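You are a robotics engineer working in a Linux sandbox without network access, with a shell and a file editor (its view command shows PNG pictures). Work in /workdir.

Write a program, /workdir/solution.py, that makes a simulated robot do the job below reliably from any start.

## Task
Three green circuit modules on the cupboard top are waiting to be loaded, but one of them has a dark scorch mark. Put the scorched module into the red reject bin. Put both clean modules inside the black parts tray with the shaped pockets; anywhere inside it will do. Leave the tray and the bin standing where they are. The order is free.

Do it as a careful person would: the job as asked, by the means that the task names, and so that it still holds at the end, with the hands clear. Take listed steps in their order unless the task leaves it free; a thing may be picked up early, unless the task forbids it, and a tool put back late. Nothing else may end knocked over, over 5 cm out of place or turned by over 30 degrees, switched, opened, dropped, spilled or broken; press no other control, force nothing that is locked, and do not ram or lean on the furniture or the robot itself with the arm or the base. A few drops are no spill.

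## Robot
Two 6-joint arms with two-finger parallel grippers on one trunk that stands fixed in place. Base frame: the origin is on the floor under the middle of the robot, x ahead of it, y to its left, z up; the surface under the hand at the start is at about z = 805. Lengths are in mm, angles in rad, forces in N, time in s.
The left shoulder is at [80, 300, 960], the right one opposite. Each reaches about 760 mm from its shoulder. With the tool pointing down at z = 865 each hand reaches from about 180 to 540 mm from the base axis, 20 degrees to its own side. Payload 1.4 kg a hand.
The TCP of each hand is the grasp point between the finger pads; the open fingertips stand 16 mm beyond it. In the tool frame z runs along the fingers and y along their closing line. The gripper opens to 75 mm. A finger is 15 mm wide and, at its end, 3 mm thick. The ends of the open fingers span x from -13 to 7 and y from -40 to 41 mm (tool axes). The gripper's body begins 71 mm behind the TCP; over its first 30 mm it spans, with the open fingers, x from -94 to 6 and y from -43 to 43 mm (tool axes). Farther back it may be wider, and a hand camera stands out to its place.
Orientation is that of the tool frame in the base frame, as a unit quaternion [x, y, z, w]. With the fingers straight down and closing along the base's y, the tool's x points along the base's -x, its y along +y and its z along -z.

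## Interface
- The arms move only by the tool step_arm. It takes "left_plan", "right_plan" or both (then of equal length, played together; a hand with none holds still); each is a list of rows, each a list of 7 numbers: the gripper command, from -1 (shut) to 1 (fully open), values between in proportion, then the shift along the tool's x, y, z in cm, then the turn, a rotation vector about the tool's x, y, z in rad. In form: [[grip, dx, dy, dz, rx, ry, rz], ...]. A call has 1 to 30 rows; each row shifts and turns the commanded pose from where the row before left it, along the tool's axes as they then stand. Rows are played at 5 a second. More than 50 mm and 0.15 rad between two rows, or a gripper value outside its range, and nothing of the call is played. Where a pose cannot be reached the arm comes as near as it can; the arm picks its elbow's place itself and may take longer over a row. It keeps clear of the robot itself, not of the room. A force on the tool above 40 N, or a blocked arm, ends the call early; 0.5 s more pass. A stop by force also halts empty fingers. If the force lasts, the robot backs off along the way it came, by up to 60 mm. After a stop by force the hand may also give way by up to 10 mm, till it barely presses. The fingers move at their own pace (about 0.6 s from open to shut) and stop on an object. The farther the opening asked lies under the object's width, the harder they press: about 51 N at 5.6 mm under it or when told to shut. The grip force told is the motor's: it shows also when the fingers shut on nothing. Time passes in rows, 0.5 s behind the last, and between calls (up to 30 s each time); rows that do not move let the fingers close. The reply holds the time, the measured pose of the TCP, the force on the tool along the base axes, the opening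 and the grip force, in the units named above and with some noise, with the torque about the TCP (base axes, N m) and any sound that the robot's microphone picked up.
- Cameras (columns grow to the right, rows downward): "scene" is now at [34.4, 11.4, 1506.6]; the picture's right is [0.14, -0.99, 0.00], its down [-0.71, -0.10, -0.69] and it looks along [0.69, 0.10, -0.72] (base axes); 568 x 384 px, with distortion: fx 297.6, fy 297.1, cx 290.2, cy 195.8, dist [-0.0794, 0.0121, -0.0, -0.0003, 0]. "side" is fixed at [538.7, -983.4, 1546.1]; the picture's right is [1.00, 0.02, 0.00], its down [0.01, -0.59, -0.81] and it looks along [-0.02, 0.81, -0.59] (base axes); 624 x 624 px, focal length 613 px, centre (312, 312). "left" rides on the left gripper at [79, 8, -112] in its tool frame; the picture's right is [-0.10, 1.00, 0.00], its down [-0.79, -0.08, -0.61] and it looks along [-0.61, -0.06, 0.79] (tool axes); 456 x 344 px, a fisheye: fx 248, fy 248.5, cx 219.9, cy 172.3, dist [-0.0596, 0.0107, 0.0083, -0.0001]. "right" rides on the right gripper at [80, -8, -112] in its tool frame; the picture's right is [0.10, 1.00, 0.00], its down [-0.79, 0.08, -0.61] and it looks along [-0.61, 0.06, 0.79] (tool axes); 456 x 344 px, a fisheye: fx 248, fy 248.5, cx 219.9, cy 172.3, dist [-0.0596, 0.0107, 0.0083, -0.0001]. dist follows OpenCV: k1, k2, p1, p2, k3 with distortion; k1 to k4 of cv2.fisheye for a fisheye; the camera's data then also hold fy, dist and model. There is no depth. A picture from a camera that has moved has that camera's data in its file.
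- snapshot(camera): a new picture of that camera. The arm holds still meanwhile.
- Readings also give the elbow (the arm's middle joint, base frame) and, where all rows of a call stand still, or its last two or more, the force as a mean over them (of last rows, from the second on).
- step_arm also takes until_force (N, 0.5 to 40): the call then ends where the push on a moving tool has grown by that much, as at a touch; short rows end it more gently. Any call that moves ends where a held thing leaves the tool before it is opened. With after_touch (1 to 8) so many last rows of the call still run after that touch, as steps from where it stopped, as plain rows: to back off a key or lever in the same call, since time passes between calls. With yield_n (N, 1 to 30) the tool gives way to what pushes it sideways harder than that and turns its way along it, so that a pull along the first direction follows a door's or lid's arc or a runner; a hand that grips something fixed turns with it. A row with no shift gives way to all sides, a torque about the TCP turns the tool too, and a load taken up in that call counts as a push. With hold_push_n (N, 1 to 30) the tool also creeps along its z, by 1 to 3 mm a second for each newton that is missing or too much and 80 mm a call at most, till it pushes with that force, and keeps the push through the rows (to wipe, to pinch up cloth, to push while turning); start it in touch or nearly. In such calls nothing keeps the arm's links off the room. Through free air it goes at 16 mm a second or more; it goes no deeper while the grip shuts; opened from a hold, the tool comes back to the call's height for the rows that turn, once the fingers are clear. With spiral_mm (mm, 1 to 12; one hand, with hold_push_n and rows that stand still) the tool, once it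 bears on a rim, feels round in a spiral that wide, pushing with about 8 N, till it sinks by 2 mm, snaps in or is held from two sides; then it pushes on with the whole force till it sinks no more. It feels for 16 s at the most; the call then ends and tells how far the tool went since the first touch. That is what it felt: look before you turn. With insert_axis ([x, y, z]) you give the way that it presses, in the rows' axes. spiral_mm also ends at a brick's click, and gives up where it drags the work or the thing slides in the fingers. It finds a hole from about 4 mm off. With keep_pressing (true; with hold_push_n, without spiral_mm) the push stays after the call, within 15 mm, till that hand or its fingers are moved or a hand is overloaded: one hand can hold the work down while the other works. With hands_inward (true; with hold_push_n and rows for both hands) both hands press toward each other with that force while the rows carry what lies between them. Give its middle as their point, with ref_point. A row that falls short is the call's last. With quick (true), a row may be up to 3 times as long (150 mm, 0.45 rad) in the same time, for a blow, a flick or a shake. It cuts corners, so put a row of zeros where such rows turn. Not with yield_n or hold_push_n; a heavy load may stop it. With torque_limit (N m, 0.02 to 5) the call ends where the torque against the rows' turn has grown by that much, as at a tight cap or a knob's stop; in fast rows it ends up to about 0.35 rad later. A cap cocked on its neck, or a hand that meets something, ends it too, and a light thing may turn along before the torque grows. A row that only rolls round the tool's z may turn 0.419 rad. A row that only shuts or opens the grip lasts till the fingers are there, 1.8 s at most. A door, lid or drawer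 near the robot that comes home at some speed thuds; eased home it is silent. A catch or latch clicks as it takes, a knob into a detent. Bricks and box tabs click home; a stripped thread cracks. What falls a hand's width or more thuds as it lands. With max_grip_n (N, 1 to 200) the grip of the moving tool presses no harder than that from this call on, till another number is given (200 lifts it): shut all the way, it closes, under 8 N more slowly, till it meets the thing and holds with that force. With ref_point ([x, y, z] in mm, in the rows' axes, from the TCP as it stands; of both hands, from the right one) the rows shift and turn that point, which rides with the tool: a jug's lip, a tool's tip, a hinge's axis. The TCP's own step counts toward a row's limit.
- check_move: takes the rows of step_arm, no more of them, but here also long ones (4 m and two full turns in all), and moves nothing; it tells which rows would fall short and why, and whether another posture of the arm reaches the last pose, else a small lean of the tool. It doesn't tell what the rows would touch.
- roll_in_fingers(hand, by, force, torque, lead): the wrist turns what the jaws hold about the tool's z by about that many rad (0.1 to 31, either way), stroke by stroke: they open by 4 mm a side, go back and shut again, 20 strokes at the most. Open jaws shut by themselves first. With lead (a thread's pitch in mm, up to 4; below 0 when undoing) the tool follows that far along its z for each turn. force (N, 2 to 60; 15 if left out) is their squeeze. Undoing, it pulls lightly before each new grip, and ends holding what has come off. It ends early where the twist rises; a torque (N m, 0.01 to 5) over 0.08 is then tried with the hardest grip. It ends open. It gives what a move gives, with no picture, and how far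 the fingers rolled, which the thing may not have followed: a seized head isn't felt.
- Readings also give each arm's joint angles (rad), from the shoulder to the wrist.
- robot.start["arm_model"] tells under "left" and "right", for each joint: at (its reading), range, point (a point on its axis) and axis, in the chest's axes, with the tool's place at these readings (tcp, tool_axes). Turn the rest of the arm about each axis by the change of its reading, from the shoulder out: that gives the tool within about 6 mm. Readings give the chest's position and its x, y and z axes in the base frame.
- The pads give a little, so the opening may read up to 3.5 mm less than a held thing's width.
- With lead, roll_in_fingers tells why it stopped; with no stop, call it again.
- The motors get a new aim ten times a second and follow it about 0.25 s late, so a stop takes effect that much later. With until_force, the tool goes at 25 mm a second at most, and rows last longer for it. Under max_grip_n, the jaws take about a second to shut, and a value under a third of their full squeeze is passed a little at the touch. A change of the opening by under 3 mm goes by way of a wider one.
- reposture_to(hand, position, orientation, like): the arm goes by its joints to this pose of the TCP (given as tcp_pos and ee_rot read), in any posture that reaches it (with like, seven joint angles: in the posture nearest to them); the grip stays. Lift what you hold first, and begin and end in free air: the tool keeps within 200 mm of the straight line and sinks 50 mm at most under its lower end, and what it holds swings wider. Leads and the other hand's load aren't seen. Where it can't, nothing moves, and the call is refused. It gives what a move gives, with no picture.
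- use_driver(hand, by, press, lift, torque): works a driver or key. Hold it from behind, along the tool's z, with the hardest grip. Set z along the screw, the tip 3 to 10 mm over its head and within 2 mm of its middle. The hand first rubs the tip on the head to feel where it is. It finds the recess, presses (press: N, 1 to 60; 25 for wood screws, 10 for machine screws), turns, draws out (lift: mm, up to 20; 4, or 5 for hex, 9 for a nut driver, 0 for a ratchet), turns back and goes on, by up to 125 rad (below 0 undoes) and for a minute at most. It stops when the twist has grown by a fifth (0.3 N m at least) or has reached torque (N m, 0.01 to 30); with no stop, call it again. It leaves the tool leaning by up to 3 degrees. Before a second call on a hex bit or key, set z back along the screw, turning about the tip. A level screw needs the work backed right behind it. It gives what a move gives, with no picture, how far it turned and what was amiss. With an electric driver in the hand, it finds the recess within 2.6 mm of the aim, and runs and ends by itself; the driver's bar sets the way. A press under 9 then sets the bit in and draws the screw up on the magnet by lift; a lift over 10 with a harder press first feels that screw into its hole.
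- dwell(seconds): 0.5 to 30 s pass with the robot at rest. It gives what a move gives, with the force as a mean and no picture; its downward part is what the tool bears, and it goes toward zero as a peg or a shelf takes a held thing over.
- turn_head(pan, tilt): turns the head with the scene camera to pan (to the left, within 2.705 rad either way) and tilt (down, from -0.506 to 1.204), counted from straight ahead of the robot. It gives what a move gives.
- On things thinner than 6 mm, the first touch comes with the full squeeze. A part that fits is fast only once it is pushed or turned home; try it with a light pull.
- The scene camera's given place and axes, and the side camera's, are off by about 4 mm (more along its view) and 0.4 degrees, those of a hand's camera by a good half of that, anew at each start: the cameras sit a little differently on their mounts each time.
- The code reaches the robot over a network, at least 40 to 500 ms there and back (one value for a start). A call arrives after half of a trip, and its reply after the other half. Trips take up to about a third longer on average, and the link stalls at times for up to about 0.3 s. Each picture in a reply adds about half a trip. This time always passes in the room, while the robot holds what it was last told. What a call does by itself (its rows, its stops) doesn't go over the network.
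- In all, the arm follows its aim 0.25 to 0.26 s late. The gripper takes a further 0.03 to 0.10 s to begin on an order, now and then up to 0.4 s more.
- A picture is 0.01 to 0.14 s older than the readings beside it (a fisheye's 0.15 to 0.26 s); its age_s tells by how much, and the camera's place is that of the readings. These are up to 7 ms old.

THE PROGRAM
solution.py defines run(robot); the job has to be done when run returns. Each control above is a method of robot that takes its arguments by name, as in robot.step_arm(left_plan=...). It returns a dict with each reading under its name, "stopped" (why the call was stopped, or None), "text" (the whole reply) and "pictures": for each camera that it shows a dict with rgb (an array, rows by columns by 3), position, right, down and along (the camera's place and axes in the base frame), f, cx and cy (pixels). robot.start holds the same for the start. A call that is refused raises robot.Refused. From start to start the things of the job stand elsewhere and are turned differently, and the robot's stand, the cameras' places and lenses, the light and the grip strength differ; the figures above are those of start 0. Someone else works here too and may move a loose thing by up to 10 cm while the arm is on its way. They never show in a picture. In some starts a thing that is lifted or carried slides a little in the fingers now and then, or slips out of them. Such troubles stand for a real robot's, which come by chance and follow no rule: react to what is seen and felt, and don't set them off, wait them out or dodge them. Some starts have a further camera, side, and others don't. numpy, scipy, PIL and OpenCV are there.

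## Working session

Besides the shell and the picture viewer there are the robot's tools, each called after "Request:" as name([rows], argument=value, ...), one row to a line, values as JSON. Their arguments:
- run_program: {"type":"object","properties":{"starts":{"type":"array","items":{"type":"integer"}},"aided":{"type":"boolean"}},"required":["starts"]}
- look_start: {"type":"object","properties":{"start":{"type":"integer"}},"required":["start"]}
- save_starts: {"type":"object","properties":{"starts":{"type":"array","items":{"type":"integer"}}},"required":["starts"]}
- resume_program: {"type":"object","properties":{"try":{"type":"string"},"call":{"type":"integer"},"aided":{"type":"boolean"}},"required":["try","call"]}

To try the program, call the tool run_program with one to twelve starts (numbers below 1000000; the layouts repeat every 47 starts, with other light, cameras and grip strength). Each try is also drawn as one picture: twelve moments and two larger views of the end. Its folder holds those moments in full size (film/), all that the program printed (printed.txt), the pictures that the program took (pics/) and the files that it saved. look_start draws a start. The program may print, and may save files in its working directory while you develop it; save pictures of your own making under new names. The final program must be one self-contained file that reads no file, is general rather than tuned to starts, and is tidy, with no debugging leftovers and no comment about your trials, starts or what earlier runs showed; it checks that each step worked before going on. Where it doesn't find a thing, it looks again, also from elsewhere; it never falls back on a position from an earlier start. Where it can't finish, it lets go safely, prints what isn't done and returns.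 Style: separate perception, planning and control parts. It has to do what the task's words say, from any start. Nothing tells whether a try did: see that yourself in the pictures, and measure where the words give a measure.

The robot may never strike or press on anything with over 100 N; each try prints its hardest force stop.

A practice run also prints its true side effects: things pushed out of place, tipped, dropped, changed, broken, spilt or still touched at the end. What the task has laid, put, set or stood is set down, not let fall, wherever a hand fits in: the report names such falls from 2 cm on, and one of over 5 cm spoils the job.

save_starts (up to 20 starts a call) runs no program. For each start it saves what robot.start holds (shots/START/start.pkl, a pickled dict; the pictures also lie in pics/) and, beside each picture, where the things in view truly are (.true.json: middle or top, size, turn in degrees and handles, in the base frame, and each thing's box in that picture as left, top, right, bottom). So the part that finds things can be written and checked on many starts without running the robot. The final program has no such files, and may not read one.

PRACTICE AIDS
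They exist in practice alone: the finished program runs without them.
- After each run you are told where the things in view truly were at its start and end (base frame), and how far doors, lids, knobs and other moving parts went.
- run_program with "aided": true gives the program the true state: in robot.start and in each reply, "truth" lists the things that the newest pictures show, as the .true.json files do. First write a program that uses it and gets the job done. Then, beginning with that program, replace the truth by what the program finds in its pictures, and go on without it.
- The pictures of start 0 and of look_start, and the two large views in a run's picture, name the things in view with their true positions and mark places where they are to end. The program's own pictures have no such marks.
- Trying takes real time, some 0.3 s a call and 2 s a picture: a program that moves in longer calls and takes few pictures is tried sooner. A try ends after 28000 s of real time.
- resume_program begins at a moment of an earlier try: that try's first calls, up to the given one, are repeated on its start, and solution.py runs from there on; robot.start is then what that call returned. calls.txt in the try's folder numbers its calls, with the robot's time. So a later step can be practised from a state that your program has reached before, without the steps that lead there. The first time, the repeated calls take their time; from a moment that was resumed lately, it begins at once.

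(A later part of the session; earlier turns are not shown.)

```bash
cd /workdir && cat src/d_planning.py
```

```text
# ======================================================================================
# Planning
# ======================================================================================


class Kinematics:
    """Closed-form kinematics of one arm: swing, shoulder, elbow, wrist pitch, wrist yaw, roll.

    The tool truly lies off the pose that the motors report: turned by skew, moved by shift.
    """

    UPPER_ARM, FOREARM, CROOK = 264.0, np.hypot(60, 245), np.arctan2(60, 245)
    WRIST_TO_TCP = np.array([44.0, 0.0, 166.3])
    LOW = np.array([-2.2, -1.2, 0.0, -1.51, -1.3, -2.03])
    HIGH = np.array([2.2, 1.95, 2.75, 1.51, 1.3, 2.03])
    STRETCH = 514.0

    def __init__(self, side):
        self.side = side
        self.foot = np.array([60.0, 300.0 * side, 960.0])
        self.skew, self.shift = np.eye(4), np.zeros(3)

    def to_true(self, reported):
        return shifted(reported @ self.skew, self.shift)

    def to_reported(self, tool):
        return shifted(tool, -self.shift) @ inverse(self.skew)

    def calibrate(self, reported, true):
        self.skew = pose(reported[:3, :3].T @ true[:3, :3], np.zeros(3))
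        self.shift = true[:3, 3] - reported[:3, 3]

    def tool(self, joints):
        swing, shoulder, elbow, pitch, yaw, roll = np.moveaxis(np.asarray(joints, float), -1, 0)
        return self.to_true(
            pose(about("z", swing), self.foot) @ pose(about("y", shoulder), [20, 0, 0])
            @ pose(about("y", elbow), [0, 0, 264]) @ pose(about("y", pitch), [-60, 0, 245])
            @ pose(about("x", yaw) @ about("z", roll), [0, 0, 74])
            @ pose(np.eye(3), self.WRIST_TO_TCP))

    def solve(self, tool):
        """Joint angles for tool poses, and the reserve to the arm's limits (roughly in mm)."""
        tool = self.to_reported(tool)
        axes = tool[..., :3, :3]
        wrist = tool[..., :3, 3] - axes @ self.WRIST_TO_TCP - self.foot
        swing = np.arctan2(wrist[..., 1], wrist[..., 0])
        axes = about("z", -swing) @ axes
        slope = np.arctan2(axes[..., 0, 2], axes[..., 2, 2]) % (2 * np.pi)
        axes = about("y", -slope) @ axes
        yaw = np.arctan2(-axes[..., 1, 2], axes[..., 2, 2])
        roll = np.arctan2(-axes[..., 0, 1], axes[..., 0, 0])
        out = np.hypot(wrist[..., 0], wrist[..., 1]) - 20 - 74 * np.sin(slope)
        up = wrist[..., 2] - 74 * np.cos(slope)
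        span, a, b = np.hypot(out, up), self.UPPER_ARM, self.FOREARM
        held = np.minimum(span, self.STRETCH)
        bend = np.arccos(np.clip((held ** 2 - a ** 2 - b ** 2) / (2 * a * b), -1, 1))
        shoulder = np.arctan2(out, up) - np.arctan2(b * np.sin(bend), a + b * np.cos(bend))
        elbow = bend + self.CROOK
        joints = np.stack([swing, shoulder, elbow, slope - shoulder - elbow, yaw, roll], -1)
        room = np.minimum(joints - self.LOW, self.HIGH - joints).min(-1)
        return np.clip(joints, self.LOW, self.HIGH), np.minimum(self.STRETCH - span, 100 * room)

    def joints(self, tool):
        return self.solve(tool)[0]

    def reserve(self, tool):
        return self.solve(tool)[1]

    def nearest(self, tool):
        """The poses themselves where they are in reach, else close ones that are."""
        return self.tool(self.joints(tool))

    def bearing(self, points):
        return np.arctan2(points[..., 1] - self.foot[1], points[..., 0] - self.foot[0])

    def distance(self, points):
        return np.linalg.norm(points[..., :2] - self.foot[:2], axis=-1)

    def rest_pose(self):
        return self.tool([1.0 * self.side, -0.2, 1.65, 1.3, 0, 0])

    def skeleton(self, tool):
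        """Places of the shoulder, the elbow and the wrist."""
        swing, shoulder, elbow = self.joints(tool)[:3]
        links = [[20, 0, 0], about("y", shoulder) @ [0, 0, 264],
                 about("y", shoulder + elbow) @ [-60, 0, 245]]
        return apply(pose(about("z", swing), self.foot), np.cumsum(links, 0))

    def ascent(self, tool, height, points, step=15.0):
        """Poses from the tool's upward, with the lowest of its points rising plumb.

        The hand tips outward about that point as far as it must to stay in reach.
        """
        placed = apply(tool, points)
        pivot = pose(about("z", self.joints(tool)[0]), placed[placed[:, 2].argmin()])
        tips = pose(about("y", -np.arange(0, 0.9, 0.01)), np.zeros(3))
        heights = np.linspace(0, height, int(np.ceil(abs(height) / step)) + 1)
        options = raised((pivot @ tips @ inverse(pivot) @ tool)[None], heights[:, None])
        reserve = np.minimum(self.reserve(options), min(3, self.reserve(tool) - 1e-6))
        return options[np.arange(len(heights)), reserve.argmax(1)]


def along_edges(corners, spacing=16.0):
    """Points all round a closed polygon."""
    return np.concatenate([
        np.linspace(a, b, int(np.ceil(np.linalg.norm(b - a) / spacing)), endpoint=False)
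        for a, b in zip(corners, np.roll(corners, -1, 0))])


def hand_points(opening):
    """Points on the fingers, and with some room to spare on the body, wrist and camera."""
    rings = [cut[[0, 1, 3, 2]] for side in (-1, 1)
             for cut in finger_outline(opening, side).reshape(-1, 4, 3)]
    rings += [prism(rectangle(-98, 8, -50, 50), z) for z in (-68, -84, -100)]
    wrist = [prism(disc(-44, 0, radius), z)
             for z, radius in ((-120, 38), (-140, 38), (-160, 38), (-190, 50), (-240, 55))]
    stalk = [prism([(x, -12), (x, 12)], -112) for x in range(0, 70, 16)]
    camera = [prism(disc(88, 0, radius) * [1, 1.25], -124 + z)
              for z, radius in ((-26, 11), (-11, 26), (11, 26), (26, 11))]
    return np.concatenate([along_edges(ring) for ring in rings] + wrist + stalk + camera)


MODULE_POINTS = np.concatenate([along_edges(prism(rectangle(*box[:4]), z))
                                for box in MODULE_BOXES for z in box[4:]])
MODULE_MIDDLE = np.array([-4.0, -3.0, 7.0])


class Terrain:
    """Height map of what stands on the cupboard, widened by a range of safety margins."""

    CELL, CORNER, CELLS = 2.0, np.array([0.0, -900.0]), (550, 900)
    WIDEST = 30

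    def __init__(self, things):
        solids = [apply(frame, box_corners(box)) for frame, boxes in things for box in boxes]
        plan = np.zeros(self.CELLS[::-1], np.uint8)
        for corners in sorted(solids, key=lambda solid: solid[:, 2].max()):
            fill(plan, (corners[:, :2] - self.CORNER) / self.CELL, corners[:, 2].max() - TABLE_Z)
        self.heights = np.array([
            cv2.dilate(plan, cv2.getStructuringElement(cv2.MORPH_ELLIPSE, (size, size)))
            for size in range(1, self.WIDEST + 2, 2)])

    def headroom(self, frames, points, margin):
        """How far the points of each frame can sink while keeping the margin to the sides."""
        placed = apply(frames, points)
        x, y = (((placed[..., i] - self.CORNER[i]) / self.CELL + 0.5).astype(int)
                .clip(0, self.CELLS[i] - 1) for i in (0, 1))
        layer = np.round(np.asarray(margin) / self.CELL).astype(int)[..., None]
        return (placed[..., 2] - self.heights[layer, y, x]).min(-1) - TABLE_Z


@dataclass
class Scene:
    bin: np.ndarray
    tray: np.ndarray
    waiting: list        # modules that are not yet where they belong
    loaded: list         # modules in the tray
    ground: np.ndarray   # points known to lie on the cupboard top

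    def terrain(self, without=None):
        modules = [(module.pose, MODULE_BOXES) for module in self.waiting + self.loaded
                   if module is not without]
        return Terrain([(self.bin, (BIN_BOTTOM, *BIN_WALLS)),
                        (self.tray, (TRAY_BODY, *TRAY_WALLS)), *modules])

    def inland(self, points):
        """How far the points lie inside the part of the cupboard top that is known."""
        sides = ConvexHull(self.ground[:, :2]).equations
        return -(points[..., :2] @ sides[:, :2].T + sides[:, 2]).max(-1)


@dataclass(eq=False)
class Grasp:
    tool: np.ndarray     # pose of the tool in the module's frame
    width: float         # of what the fingers hold
    cost: float

    def __post_init__(self):
        self.opening = min(self.width + 30, FULL_OPENING)     # to come with
        self.parting = self.width + 13                        # to leave with
        self.points = hand_points(self.opening)


def make_grasps():
    """Grips of the connector, by its flanks or its ends, leaning by various angles.

    Held at its very edge, a module reaches deepest into the bin.
    """
    leans = np.radians([-25, -12, 0, 12, 24, 34, 42])
    kinds = (((0, 2), (-14, 44.5, 15.5), 15.5, 0, leans),
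             ((1, 3), (-16, 44.5, 19), 45.5, 3, leans),
             ((1,), (-16, 49, 19), 45.5, 9, leans[1:3]))
    grasps = []
    for quarters, tips, width, cost, angles in kinds:
        for quarter, lean in product(quarters, angles):
            axes = about("z", quarter * np.pi / 2) @ about("y", np.pi - lean)
            position = np.array(tips) - 16 * axes[:, 2] + [0, 0, 6 * abs(np.sin(lean))]
            position[:2] += 4 * axes[:2, 2]
            grasps.append(Grasp(pose(axes, position), width, cost + 14 * lean ** 2))
    return grasps


GRASPS = make_grasps()
CLEARANCE = 34.0
DETOUR_COST = 22.0


def access_cost(kinematics, grasp, frames, terrain):
    """Cost of having the hand at a grasp on a module at each of the poses (inf: it can't)."""
    tools = frames @ grasp.tool
    reserve = np.minimum(kinematics.reserve(tools), kinematics.reserve(raised(tools, 25)) + 4)
    cost = np.where(reserve > 6, 0.6 * (22 - reserve).clip(0), np.inf)
    close = np.flatnonzero(np.isfinite(cost))
    for margin, penalty in ((22, 3), (14, 10), (8, np.inf)):
        close = close[terrain.headroom(tools[close], grasp.points, margin) < -1]
        cost[close] += penalty
    return cost


def pointing(azimuth, lean, roll):
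    """Tool axes that lean from straight down toward the azimuth."""
    return about("z", azimuth) @ about("y", np.pi - lean) @ about("z", roll)


def evolve(cost_of, low, high, rounds):
    """Random search with refinement for the least cost within bounds: (cost, values)."""
    random, span = np.random.default_rng(0), np.subtract(high, low)
    values = random.uniform(low, high, (150 * rounds, len(low)))
    cost = cost_of(values)
    for spread in np.geomspace(0.14, 0.012, rounds):
        keep = np.argsort(cost)[:16]
        young = np.repeat(values[keep], 16, 0)
        young = np.clip(young + random.normal(0, spread, young.shape) * span, low, high)
        values, cost = np.r_[values[keep], young], np.r_[cost[keep], cost_of(young)]
    return cost.min(), values[cost.argmin()]


def place_in_bin(kinematics, grasp, held, scene, terrain, effort=1):
    """Cost and tool pose for setting the module on the bin's floor, as flat as reach allows.

    Above all, the module must reach the floor before the hand comes down on the rim.
    """
    load, middle = apply(held, MODULE_POINTS), apply(held, MODULE_MIDDLE)
    hand, floor = hand_points(grasp.parting), TABLE_Z + BIN_FLOOR

    def tools_for(values):
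        x, y, azimuth, lean, roll = values.T[:5]
        spot = apply(scene.bin, np.stack([x, y, np.zeros(len(x))], -1))
        axes = pointing(kinematics.bearing(spot) + azimuth, lean, roll)
        tools = pose(axes, spot - axes @ middle)
        return raised(tools, floor - apply(tools, load)[..., 2].min(-1))

    def cost_of(values):
        tools, margin = tools_for(values), values[:, 5]
        spare = terrain.headroom(tools, hand, 8)
        overlap = ((-terrain.headroom(tools, load, margin)).clip(0)
                   + (-6 - terrain.headroom(tools, hand, margin)).clip(0))
        topple = apply(tools, middle[None])[:, 0, 2] - MODULE_MIDDLE[2] - floor
        sideways = (np.abs(tools[:, 2, 1]) - 0.45).clip(0)
        return (3 * (12 - spare).clip(0) + 4 * overlap + 0.4 * topple + 60 * sideways
                + 0.2 * (22 - margin) ** 2 + 8 * (3 - kinematics.reserve(tools)).clip(0))

    cost, values = evolve(cost_of, (-55, -95, -0.8, -0.1, -2, 8), (55, 95, 0.8, 1.5, 2, 22),
                          8 * effort)
    return (cost if cost < 200 else np.inf), tools_for(values[None])[0]


def place_in_tray(kinematics, grasp, held, scene, terrain, effort=1):
    """Cost and tool pose for laying the module on the tray's deck.

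    Askew to the pockets, it bridges them and lies flat.
    """
    random = np.random.default_rng(0)
    x, y, yaw = random.uniform((-125, -115, -np.pi), (125, 115, np.pi), (700 * effort, 3)).T
    local = standing(x, y, TRAY_DECK, yaw)
    inset = (TRAY_INSIDE - np.abs(apply(local, MODULE_POINTS)[..., :2]).max(1)).min(-1)
    frames = scene.tray @ local
    cost = 0.4 * (45 - inset).clip(0) + 8 * np.cos(2 * yaw) ** 2
    cost += 0.01 * kinematics.distance(frames[:, :3, 3])
    fits = (inset > 20) & (terrain.headroom(frames, MODULE_POINTS, 18) > -1)
    if not fits.any():
        return np.inf, None
    frames, hold = frames[fits], replace(grasp, tool=inverse(held))
    cost = cost[fits] + access_cost(kinematics, hold, frames, terrain)
    cost += 6 * (terrain.headroom(frames, MODULE_POINTS, 30) < -1)
    return cost.min(), frames[cost.argmin()] @ hold.tool


@dataclass
class Transfer:
    """Pick a module up and put it in its container, or (with a stage) back on the cupboard."""
    cost: float
    module: Module
    hand: str
    grasp: Grasp
    stage: np.ndarray = None


@dataclass
class Slide:
    """Press the fingertips on a module and draw it over the cupboard top."""
    cost: float
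    module: Module
    hand: str
    tool: np.ndarray     # in the module's frame
    shift: np.ndarray


def placer_for(module):
    return place_in_bin if module.scorched else place_in_tray


def plan_transfer(arms, scene, module, setbacks):
    """The cheapest first transfer on the module's way, directly or by way of a stage."""
    terrain = scene.terrain(without=module)
    pick, finish = {}, {}
    for (hand, kinematics), grasp in product(arms.items(), GRASPS):
        base = grasp.cost + 12 * setbacks[hand, grasp]
        pick[hand, grasp] = base + access_cost(kinematics, grasp, module.pose[None], terrain)[0]
        finish[hand, grasp] = base + placer_for(module)(
            kinematics, grasp, inverse(grasp.tool), scene, terrain)[0]
    way = min(pick, key=lambda way: pick[way] + finish[way])
    direct = Transfer(pick[way] + finish[way], module, *way)
    if direct.cost <= min(pick.values()) + min(finish.values()) + DETOUR_COST:
        return direct

    low, high = scene.ground.min(0), scene.ground.max(0)
    x, y, yaw = np.random.default_rng(0).uniform(
        (*low[:2], -np.pi), (min(high[0], 620), high[1], np.pi), (5000, 3)).T
    stages = standing(x, y, TABLE_Z, yaw)
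    stages = stages[scene.inland(stages[:, :3, 3]) > 55]
    stages = stages[terrain.headroom(stages, MODULE_POINTS, 24) > -1][:500]
    if not len(stages):
        return direct
    access = np.array([access_cost(arms[hand], grasp, stages, terrain) for hand, grasp in pick])
    first = access + np.array(list(pick.values()))[:, None]
    second = access + np.array([finish[way] + way[1].cost for way in pick])[:, None]
    carry = np.linalg.norm(stages[:, :3, 3] - module.pose[:3, 3], axis=1)
    total = first.min(0) + second.min(0) + 0.02 * carry + DETOUR_COST
    best = total.argmin()
    if direct.cost <= total[best]:
        return direct
    return Transfer(total[best], module, *list(pick)[first[:, best].argmin()], stages[best])


def plan_slide(hand, kinematics, scene, module):
    """A way to draw a module that can't be gripped to where there is reach and room."""
    terrain, points = scene.terrain(without=module), hand_points(0)
    connector = Terrain([(module.pose, [CONNECTOR])])
    tips = np.concatenate([finger_outline(0, side)[:4] for side in (-1, 1)])
    bearing = kinematics.bearing(module.pose[:3, 3])

    def moves_for(values):
        x, y, azimuth, lean, roll, heading, length = values.T
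        spot = apply(module.pose, np.stack([x, y, np.full(len(x), BOARD_TOP + 2)], -1))
        axes = pointing(bearing + azimuth, lean, roll)
        lowest = tips[(axes[:, 2] @ tips.T).argmin(1)]
        shift = -length[:, None] * about("z", bearing + heading)[..., 0]
        return pose(axes, spot - np.einsum("nij,nj->ni", axes, lowest)), shift

    def cost_of(values):
        tools, shift = moves_for(values)
        end = shifted(module.pose, shift)
        reserve = kinematics.reserve(tools)
        faults = (6 - reserve).clip(0) + (-connector.headroom(tools, points, 10)).clip(0)
        faults += (55 - scene.inland(end[:, :3, 3])).clip(0)
        for share, margin in ((0.0, 0), (0.25, 6), (0.5, 12), (0.75, 16), (1.0, 20)):
            faults += (-terrain.headroom(shifted(tools, share * shift), points, 14)).clip(0)
            faults += (-1 - terrain.headroom(shifted(module.pose, share * shift),
                                             MODULE_POINTS, margin)).clip(0)
        return (1000 * (faults > 0) + 10 * faults + 0.6 * (25 - reserve).clip(0)
                + 0.15 * (kinematics.distance(end[:, :3, 3]) - 520).clip(0)
                + 0.2 * np.linalg.norm(values[:, :2] - MODULE_MIDDLE[:2], axis=1)
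                + 15 * values[:, 3] + 5 * values[:, 2] ** 2 + 8 * values[:, 5] ** 2)

    cost, values = evolve(cost_of, (-26, -38, -0.7, 0, -1.9, -1.5, 50),
                          (26, 5, 0.7, 1.2, 1.9, 1.5, 180), 14)
    tools, shift = moves_for(values[None])
    return Slide(cost if cost < 1000 else np.inf, module, hand,
                 inverse(module.pose) @ tools[0], shift[0])


def plan_step(arms, scene, setbacks):
    """The next thing to do, for the nearest module that anything can be done for."""
    modules = sorted(scene.waiting, key=lambda module: module.pose[0, 3])
    for module in modules:
        step = plan_transfer(arms, scene, module, setbacks)
        if np.isfinite(step.cost):
            return step
    for module in modules:
        step = min((plan_slide(hand, kinematics, scene, module)
                    for hand, kinematics in arms.items()), key=lambda slide: slide.cost)
        if np.isfinite(step.cost):
            return step
    return None


def plan_lookout(kinematics, spot, terrain):
    """Cost and tool pose for looking down on a spot with the hand's camera."""
    points = hand_points(FULL_OPENING)

    def cost_of(joints):
        tools = kinematics.tool(joints)
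        ray = spot - apply(tools, [HAND_CAMERA])[:, 0]
        ray /= np.linalg.norm(ray, axis=1, keepdims=True)
        aside = np.arccos(np.einsum("ni,ni->n", ray, tools[:, :3, :3] @ CLEAR_SIGHT))
        beyond = kinematics.distance(apply(tools, points)).max(-1) - kinematics.distance(spot)
        return (300 * (aside - 0.2).clip(0) + 100 * np.arccos(-ray[:, 2]) + beyond.clip(0)
                + 3 * (70 - terrain.headroom(tools, points, 30)).clip(0)
                + (TABLE_Z + 170 - tools[:, 2, 3]).clip(0))

    side = kinematics.bearing(spot)
    cost, joints = evolve(cost_of, (side - 0.4, 0, 0.6, -1.3, -1.1, -1.9),
                          (side + 0.4, 1.3, 2.0, 1.3, 1.1, 1.9), 10)
    return cost, kinematics.tool(joints)


def sidestep(frame, terrain):
    """A small shift that takes a module out from under a rim before it is lifted."""
    shifts = np.concatenate([prism(disc(0, 0, radius), 0) for radius in (0, 8, 16)])
    frames = shifted(frame, shifts)
    room = sum(terrain.headroom(frames, MODULE_POINTS, margin) > -1 for margin in range(0, 12, 2))
    return shifts[room.argmax()]


def entry_height(kinematics, tool, points, terrain):
    """From how high the points must come down to a tool pose, past the walls round it."""
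    for height in range(35, 200, 10):
        if terrain.headroom(kinematics.ascent(tool, height, points)[-1], points, 30) > CLEARANCE:
            break
    return height


def plan_route(kinematics, start, goal, points, terrain):
    """The lowest way up, across and down that keeps the points well clear of everything."""
    lifts = (0, 25, 50, 80, 110, 145, 190)
    ups, downs = ({lift: kinematics.ascent(end, lift, points) for lift in lifts}
                  for end in (start, goal))
    best = (-np.inf, None)
    for up, down in sorted(product(lifts, lifts), key=lambda pair: np.hypot(*pair)):
        a, b = kinematics.joints(ups[up][-1]), kinematics.joints(downs[down][-1])
        across = kinematics.tool(np.linspace(a, b, 40))
        room = terrain.headroom(across, points, 24).min()
        if room > best[0]:
            rows = max(np.abs(b - a).max() / 0.09, gap(across[0], across[-1])[0] / 25)
            across = kinematics.tool(np.linspace(a, b, int(rows) + 2))
            best = (room, np.concatenate([ups[up][1:], across[1:], downs[down][::-1][1:]]))
        if room > CLEARANCE:
            break
    return best[1]
```

```bash
cd /workdir && cat src/e_control.py src/f_job.py dev/tail.py
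```

```text
# ======================================================================================
# Control
# ======================================================================================


class Trouble(Exception):
    """A step did not work out."""


class Arm:
    """One arm. Rows are relative to the commanded pose, so that pose is tracked here."""

    def __init__(self, robot, name):
        self.robot, self.name = robot, name
        self.kinematics = Kinematics(1 if name == "left" else -1)
        self.reading = robot.start
        self.command = self.reported
        self.opening = FULL_OPENING
        self.held = None      # pose of the held module in the tool frame

    @property
    def reported(self):
        return pose(Rotation.from_quat(self.reading[f"{self.name}_ee_rot"]).as_matrix(),
                    self.reading[f"{self.name}_tcp_pos"])

    @property
    def tool(self):
        return self.kinematics.to_true(self.reported)

    @property
    def aim(self):
        return self.kinematics.to_true(self.command)

    @property
    def lead(self):
        """How far the commanded pose lies ahead of the tool."""
        return self.command[:3, 3] - self.reported[:3, 3]

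    @property
    def width(self):
        return self.reading[f"{self.name}_width"]

    @property
    def points(self):
        """Points on the hand and on what it holds, in the tool frame."""
        load = [] if self.held is None else [apply(self.held, MODULE_POINTS)]
        return np.concatenate([hand_points(self.opening), *load])

    def hand_solids(self):
        solids = [finger_outline(self.width, side) for side in (-1, 1)] + [box_corners(PALM)]
        return [apply(self.tool, solid) for solid in solids]

    def load_solids(self):
        if self.held is None:
            return []
        return [apply(self.tool @ self.held, box_corners(box)) for box in MODULE_BOXES]

    def solids(self):
        """Convex solids round the whole arm and its load."""
        cube = box_corners((-1, 1) * 3)
        palm, stalk, camera = apply(self.tool, [(-44, 0, -115), (0, 0, -112), (88, 0, -124)])
        shoulder, elbow, wrist = self.kinematics.skeleton(self.tool)
        links = ((shoulder, elbow, 45), (elbow, wrist, 42), (wrist, palm, 38), (stalk, camera, 20))
        return ([np.r_[a + size * cube, b + size * cube] for a, b, size in links]
                + self.hand_solids() + self.load_solids())

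    def look(self):
        """A picture from the hand's camera, with the hand masked out."""
        view = View(self.robot.snapshot(camera=self.name)["pictures"][self.name])
        view.pose = self.tool @ inverse(self.reported) @ view.pose
        view.hide(self.hand_solids(), 5)
        return view

    def follow(self, path):
        """Play the poses as rows; it is trouble if the arm stops on the way."""
        commands = self.kinematics.to_reported(self.kinematics.nearest(np.asarray(path)))
        commands = np.concatenate([line(a, b, 45, 0.14)
                                   for a, b in zip([self.command, *commands], commands)])
        grip = 2 * self.opening / FULL_OPENING - 1
        for first in range(0, len(commands), 30):
            batch = np.array([self.command, *commands[first:first + 30]])
            steps = inverse(batch[:-1]) @ batch[1:]
            rows = np.c_[np.full(len(steps), grip), steps[:, :3, 3] / 10,
                         to_vector(steps[:, :3, :3])]
            self.reading = self.robot.step_arm(**{f"{self.name}_plan": rows.tolist()})
            self.command = batch[-1]
            if self.reading["stopped"]:
                way = np.concatenate([line(a, b, 1, 0.01) for a, b in zip(batch, batch[1:])])
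                self.command = min(way, key=lambda at: np.dot(gap(at, self.reported), (1, 50)))
                if "now the measured one" in self.reading["stopped"]:
                    self.command = self.reported
                raise Trouble(f"the {self.name} arm stopped: {self.reading['stopped']}")

    def set_opening(self, opening):
        self.opening = opening
        self.follow([self.aim] * 2)

    def travel(self, goal, terrain):
        self.follow(plan_route(self.kinematics, self.aim, goal, self.points, terrain))

    def above(self, tool, height):
        return self.kinematics.ascent(tool, height, self.points)[-1]

    def lift(self, height):
        self.follow(self.kinematics.ascent(self.aim, height, self.points)[1:])

    def settle(self, target):
        """Go straight to the target, and make up for what the soft joints fall short."""
        if gap(self.tool, target)[0] > 8:
            self.follow(line(self.aim, shifted(target, (0.6 * self.lead).clip(-5, 5)), 12))
        for _ in range(3):
            short = target[:3, 3] - self.tool[:3, 3]
            if np.linalg.norm(short) < 2 or gap(self.aim, target)[0] > 14:
                break
            self.follow([shifted(self.aim, 0.8 * short.clip(-8, 8))])

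    def lower(self, target, height):
        """Come down on the target from that height, and go on till something bears the hand.

        Returns how far over the target the hand has ended.
        """
        path = np.r_[self.kinematics.ascent(target, height, self.points, 6)[::-1],
                     self.kinematics.ascent(target, -60, self.points, 6)[1:]]
        done, levels, lead = 0, {0: self.tool[2, 3]}, self.lead * [1, 1, 0] / 2
        while done < len(path) - 1:
            rows = 4 if self.tool[2, 3] - target[2, 3] > 25 and self.lead[2] > -12 else 2
            self.follow(shifted(path[done + 1:done + 1 + rows], lead))
            done += rows
            levels[done] = self.tool[2, 3]
            earlier = max((row for row in levels if row <= done - 4), default=None)
            stalled = earlier is not None and levels[earlier] - levels[done] < 7
            if self.lead[2] < (-5 if stalled else -18):
                break
            lead = ((lead + self.lead * [1, 1, 0]) / 2).clip(-7, 7)
        self.follow([raised(self.aim, 10)])
        return self.tool[2, 3] - target[2, 3]

    def park(self, terrain):
        """Go to the rest pose, clear of the cupboard and of the head's view."""
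        rest = self.kinematics.rest_pose()
        if gap(self.aim, rest)[0] < 1:
            return
        self.travel(rest, terrain)
        self.command = self.kinematics.to_reported(rest)
        with suppress(self.robot.Refused):
            self.reading = self.robot.reposture_to(
                hand=self.name, position=self.command[:3, 3].tolist(),
                orientation=Rotation.from_matrix(self.command[:3, :3]).as_quat().tolist(),
                like=list(self.reading[f"{self.name}_joint angles"]))


def sight(arm, module, search=False):
    """Find a module with the hand's camera, and learn from it where the hand truly is."""
    view, start = arm.look(), module.pose
    if search:
        turns = yaw_of(start) + np.radians([-12, -6, 0, 6, 12])
        start = search_module(view, start[:3, 3], 54, turns)
    seen = align_module(view, start, HAND_SLACK, module.scorched)
    if search and seen.match < SURE_MATCH:
        seen = max(seen, align_module(view, module.pose, HAND_SLACK, module.scorched),
                   key=lambda fit: fit.match)
    tool = module.pose @ inverse(seen.pose) @ arm.tool
    distance, angle = gap(arm.reported if search else arm.tool, tool)
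    if seen.match < FAIR_MATCH or distance > (30 if search else 12) or angle > 0.22:
        raise Trouble("the module is not where it was seen")
    arm.kinematics.calibrate(arm.reported, tool)


def check_hold(arm, module, grasp):
    """See how the module sits in the fingers. Returns how far it has slid."""
    view, frame = arm.look(), arm.tool @ arm.held
    eye = view.eye_in(frame)
    trust = 1 if eye[2] > 0.42 * np.linalg.norm(eye) else 0.05     # seen edge-on, it tells little
    seen = align_module(view, frame, trust * np.array(GRIP_SLACK), module.scorched, None,
                        inverse(arm.held))
    if abs(arm.width - grasp.width) > 2.5 or seen.match < 0.3:
        raise Trouble("the module is not in the fingers as it should be")
    before, arm.held = arm.held, inverse(arm.tool) @ seen.pose
    return np.abs(apply(before, MODULE_POINTS) - apply(arm.held, MODULE_POINTS)).max()


def pick(arm, module, grasp, scene):
    target = module.pose @ grasp.tool
    arm.opening = grasp.opening
    arm.travel(arm.above(target, 60), scene.terrain())
    sight(arm, module, search=True)
    if arm.kinematics.reserve(target) < 0:
        raise Trouble("the module is out of reach for this grasp")
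    arm.follow(line(arm.aim, arm.above(target, 24), 12))
    sight(arm, module)
    arm.settle(target)
    sight(arm, module)
    if gap(arm.tool, target)[0] > 3:
        arm.settle(target)
    if gap(arm.tool, target)[0] > 7:
        raise Trouble("the fingers did not get round the module")
    arm.set_opening(0)
    if arm.width > grasp.width + 5:     # the tips have caught the board under the connector
        arm.set_opening(grasp.opening)
        arm.lift(30)
        arm.settle(raised(target, 5))
        arm.set_opening(0)
    if abs(arm.width - grasp.width) > 2.5:
        raise Trouble("the fingers did not shut on the module as planned")
    arm.held = inverse(grasp.tool)
    aside = sidestep(module.pose, scene.terrain(without=module))
    if aside.any():
        arm.follow(line(arm.aim, raised(shifted(arm.aim, aside), 12), 8))
    arm.lift(42)
    check_hold(arm, module, grasp)


def release(arm, opening, height):
    """Open the fingers, draw them off the module along their length, and rise."""
    arm.set_opening(opening)
    arm.held = None
    back = raised(arm.tool, 10)
    arm.follow([back, *line(back, back @ pose(np.eye(3), [0, 0, -16]), 8)])
    arm.lift(height)


def slide(arm, step, scene):
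    target = step.module.pose @ step.tool
    arm.opening = 0
    arm.travel(arm.above(target, 50), scene.terrain())
    sight(arm, step.module, search=True)
    arm.settle(arm.above(target, 6))
    arm.follow(line(arm.aim, raised(arm.aim, -25), 5))
    pull = step.shift * (1 + 20 / np.linalg.norm(step.shift))
    arm.follow(line(arm.aim, shifted(arm.aim, pull), 8))
    arm.lift(70)


# ======================================================================================
# The job
# ======================================================================================


class Job:
    GAZES = ((0.0, 0.9), (-0.35, 0.85), (0.35, 0.85), (0.0, 1.1))
    MOST_STEPS = 20

    def __init__(self, robot):
        self.robot = robot
        self.arms = {name: Arm(robot, name) for name in ("left", "right")}
        self.scene = None
        self.setbacks = Counter()
        self.rejected = False

    def look(self):
        view = View(self.robot.snapshot(camera="scene")["pictures"]["scene"])
        view.hide([solid for arm in self.arms.values() for solid in arm.solids()], 2)
        return view

    def survey(self):
        for pan, tilt in self.GAZES:
            self.robot.turn_head(pan=pan, tilt=tilt)
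            view = self.look()
            bin_pose, tray = bin_in(view).find(), tray_in(view).find()
            waiting, loaded = find_on_table(view, tray), find_in_tray(view, tray)
            if len(waiting) + len(loaded) + self.rejected >= 3:
                break
        ground = [apply(module.pose, MODULE_POINTS) for module in waiting]
        ground += [apply(bin_pose, box_corners(BIN_BOTTOM)), apply(tray, 0.8 * box_corners(TRAY_BODY))]
        ground += [self.scene.ground] if self.scene else []
        self.scene = Scene(bin_pose, tray, waiting, loaded, np.concatenate(ground))

    def transfer(self, step):
        arm, module, scene = self.arms[step.hand], step.module, self.scene
        pick(arm, module, step.grasp, scene)
        terrain = scene.terrain(without=module)
        for _ in range(3):
            if step.stage is None:
                cost, target = placer_for(module)(arm.kinematics, step.grasp, arm.held, scene, terrain, 3)
                if not np.isfinite(cost):
                    raise Trouble("no place")
            else:
                target = step.stage @ inverse(arm.held)
            height = entry_height(arm.kinematics, target, arm.points, terrain)
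            arm.travel(arm.above(target, height), terrain)
            if check_hold(arm, module, step.grasp) < 6:
                break
        over = arm.lower(target, height)
        release(arm, step.grasp.parting, height + 10)
        if step.stage is None and module.scorched:
            self.rejected = True

    def work(self):
        for arm in self.arms.values():
            arm.lift(max(1000 - arm.tool[2, 3], 10))
            arm.park(Terrain([]))
        for _ in range(self.MOST_STEPS):
            self.survey()
            if not self.scene.waiting:
                break
            step = plan_step({name: arm.kinematics for name, arm in self.arms.items()},
                             self.scene, self.setbacks)
            if step is None:
                break
            arm = self.arms[step.hand]
            try:
                if isinstance(step, Slide):
                    slide(arm, step, self.scene)
                else:
                    self.transfer(step)
            except Trouble as trouble:
                print(trouble)
                if isinstance(step, Transfer):
                    self.setbacks[step.hand, step.grasp] += 1
                    release(arm, step.grasp.opening, 40)
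            arm.park(self.scene.terrain())


def run(robot):
    Job(robot).work()


# ---- DEV HOOKS ----
np.set_printoptions(precision=1,suppress=True,linewidth=200)
_log=open('log.txt','w');_R=[None];_n=[0]
def L(*a): print(f'[{_n[0]}]',*a,file=_log,flush=True)
def six(T): return np.r_[T[:3,3],np.degrees(to_vector(T[:3,:3]))]
def xyy(T): return np.r_[T[:3,3],np.degrees(yaw_of(T))]
def gname(g):
    i=GRASPS.index(g);k=i//7
    return f"{'pinch pinch2 endA endB deep'.split()[k]}{np.degrees(np.arcsin(-g.tool[2,0])):+.0f}"
def _truth(near,name='module'):
    if 'truth' not in _R[0].start: return None
    th=[]
    for c in ('scene',)+(('side',) if 'side' in _R[0].start['pictures'] else ()): th+=_R[0].snapshot(camera=c)['truth']
    th=[t for t in th if name in t['name']]
    if not th: return None
    t=min(th,key=lambda t:np.linalg.norm(np.array(t['centre'])-near));return t['centre'],t['yaw'],t['tilt'],t['foot_top_z']
def hook(owner,name,after):
    f=owner[name] if isinstance(owner,dict) else getattr(owner,name)
    def g(*a,**k):
        try: r=f(*a,**k)
        except Trouble as e: L('TROUBLE in',name,e);raise
        after(r,*a,**k);return r
    if isinstance(owner,dict): owner[name]=g
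    else: setattr(owner,name,g)
G=globals()
def _al(r,view,start,slack,*a,**k):
    if view.fisheye: L('  align',f'm{r.match:.2f} s{r.seen:.2f}',six(inverse(start)@r.pose))
hook(G,'align_module',_al)
hook(G,'sight',lambda r,arm,*a,**k:L('sight shift',arm.kinematics.shift,'skew',six(arm.kinematics.skew)[3:]))
hook(G,'check_hold',lambda r,arm,*a:L('hold slid',r,'w',arm.width))
hook(Arm,'settle',lambda r,arm,t,*a:L('  settle err',arm.tool[:3,3]-t[:3,3],'ang %.1f'%np.degrees(gap(arm.tool,t)[1]),'lead',arm.aim[:3,3]-t[:3,3],'res %.0f'%arm.kinematics.reserve(arm.aim)))
def _fo(r,arm,path):
    if 'out of reach' in arm.reading['text']: L('REACH',arm.reading['text'][:200].replace('\n',' '))
    L('    move',len(path),arm.tool[:3,3],'lag',arm.tool[:3,3]-arm.aim[:3,3],'F',arm.reading[arm.name+'_contact_force'],'w',arm.width)
hook(Arm,'follow',_fo)
def _lo(r,arm,t,*a):
    P=arm.tool@arm.held;c=apply(P,[0,0,15])
    L('lower over',r,'pred',c,'yaw %.0f tilt %.0f low %.0f'%(np.degrees(yaw_of(P)),np.degrees(np.arccos(P[2,2])),apply(P,MODULE_POINTS)[:,2].min()),'true',_truth(c))
hook(Arm,'lower',_lo)
_J=[None];_low=Arm.lower
def _low2(arm,t,h):
    job=_J[0];P=arm.tool@arm.held
    v=job.look()
    for nm,S,F in (('bin',bin_in(v),job.scene.bin),('tray',tray_in(v),job.scene.tray)):
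        now=S.refine(F,40,120)[0];L('STILL',nm,'%.2f %.2f %.0f'%(S.overlap(F),S.overlap(now),gap(F,now)[0]))
    if h>80:
        ter=Terrain([(job.scene.bin,BIN_WALLS)]);L('SPARE',ter.headroom(t,hand_points(arm.width+13),8))
        H=arm.held;arm.held=None;v=job.look();arm.held=H
        m=align_module(v,P,(10,10,10,.03,.03,.03),True,None);c=apply(P,[0,0,15]);B=job.scene.bin[:3,3]
        a,b=_truth(c),_truth(c,'bin')
        if a and b: e=np.array(a[0])-[b[0][0],b[0][1],805]-(c-B)
        else: e=None
        L('ATBIN m%.2f s%.2f'%(m.match,m.seen),'scenecorr',apply(m.pose,[0,0,15])-c,'trueerr',e,a,b)
    return _low(arm,t,h)
Arm.lower=_low2
def _ps(st,*a):
    if st is None: L('PLAN none');return
    L('PLAN',type(st).__name__,st.hand,'S' if st.module.scorched else 'c',xyy(st.module.pose),'$%.0f'%st.cost,*((gname(st.grasp),None if st.stage is None else xyy(st.stage)) if isinstance(st,Transfer) else (st.shift,)))
hook(G,'plan_step',_ps)
def _sv(r,job):
    _J[0]=job;s=job.scene;L('SURVEY bin',xyy(s.bin),'tray',xyy(s.tray))
    for k,ms in (('wait',s.waiting),('load',s.loaded)):
        for m in ms:L('  ',k,xyy(m.pose),f'm{m.match:.2f} s{m.seen:.2f} sh{m.shade:.2f}')
hook(Job,'survey',_sv)
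class _Count:
    def __init__(s,r): s._r=r
    def __getattr__(s,n):
        f=getattr(s._r,n)
        if n in('start','Refused'): return f
        def g(**k):
            _n[0]+=1
            try: r=f(**k)
            except s._r.Refused as e: L('REFUSED',n,e);raise
            for l in r.get('text','').split('\n'):
                if 'sound' in l or 'heard' in l: L('SOUND',l)
            return r
        return g
_run=run
def run(robot):
    _R[0]=_Count(robot);_run(_R[0])
```

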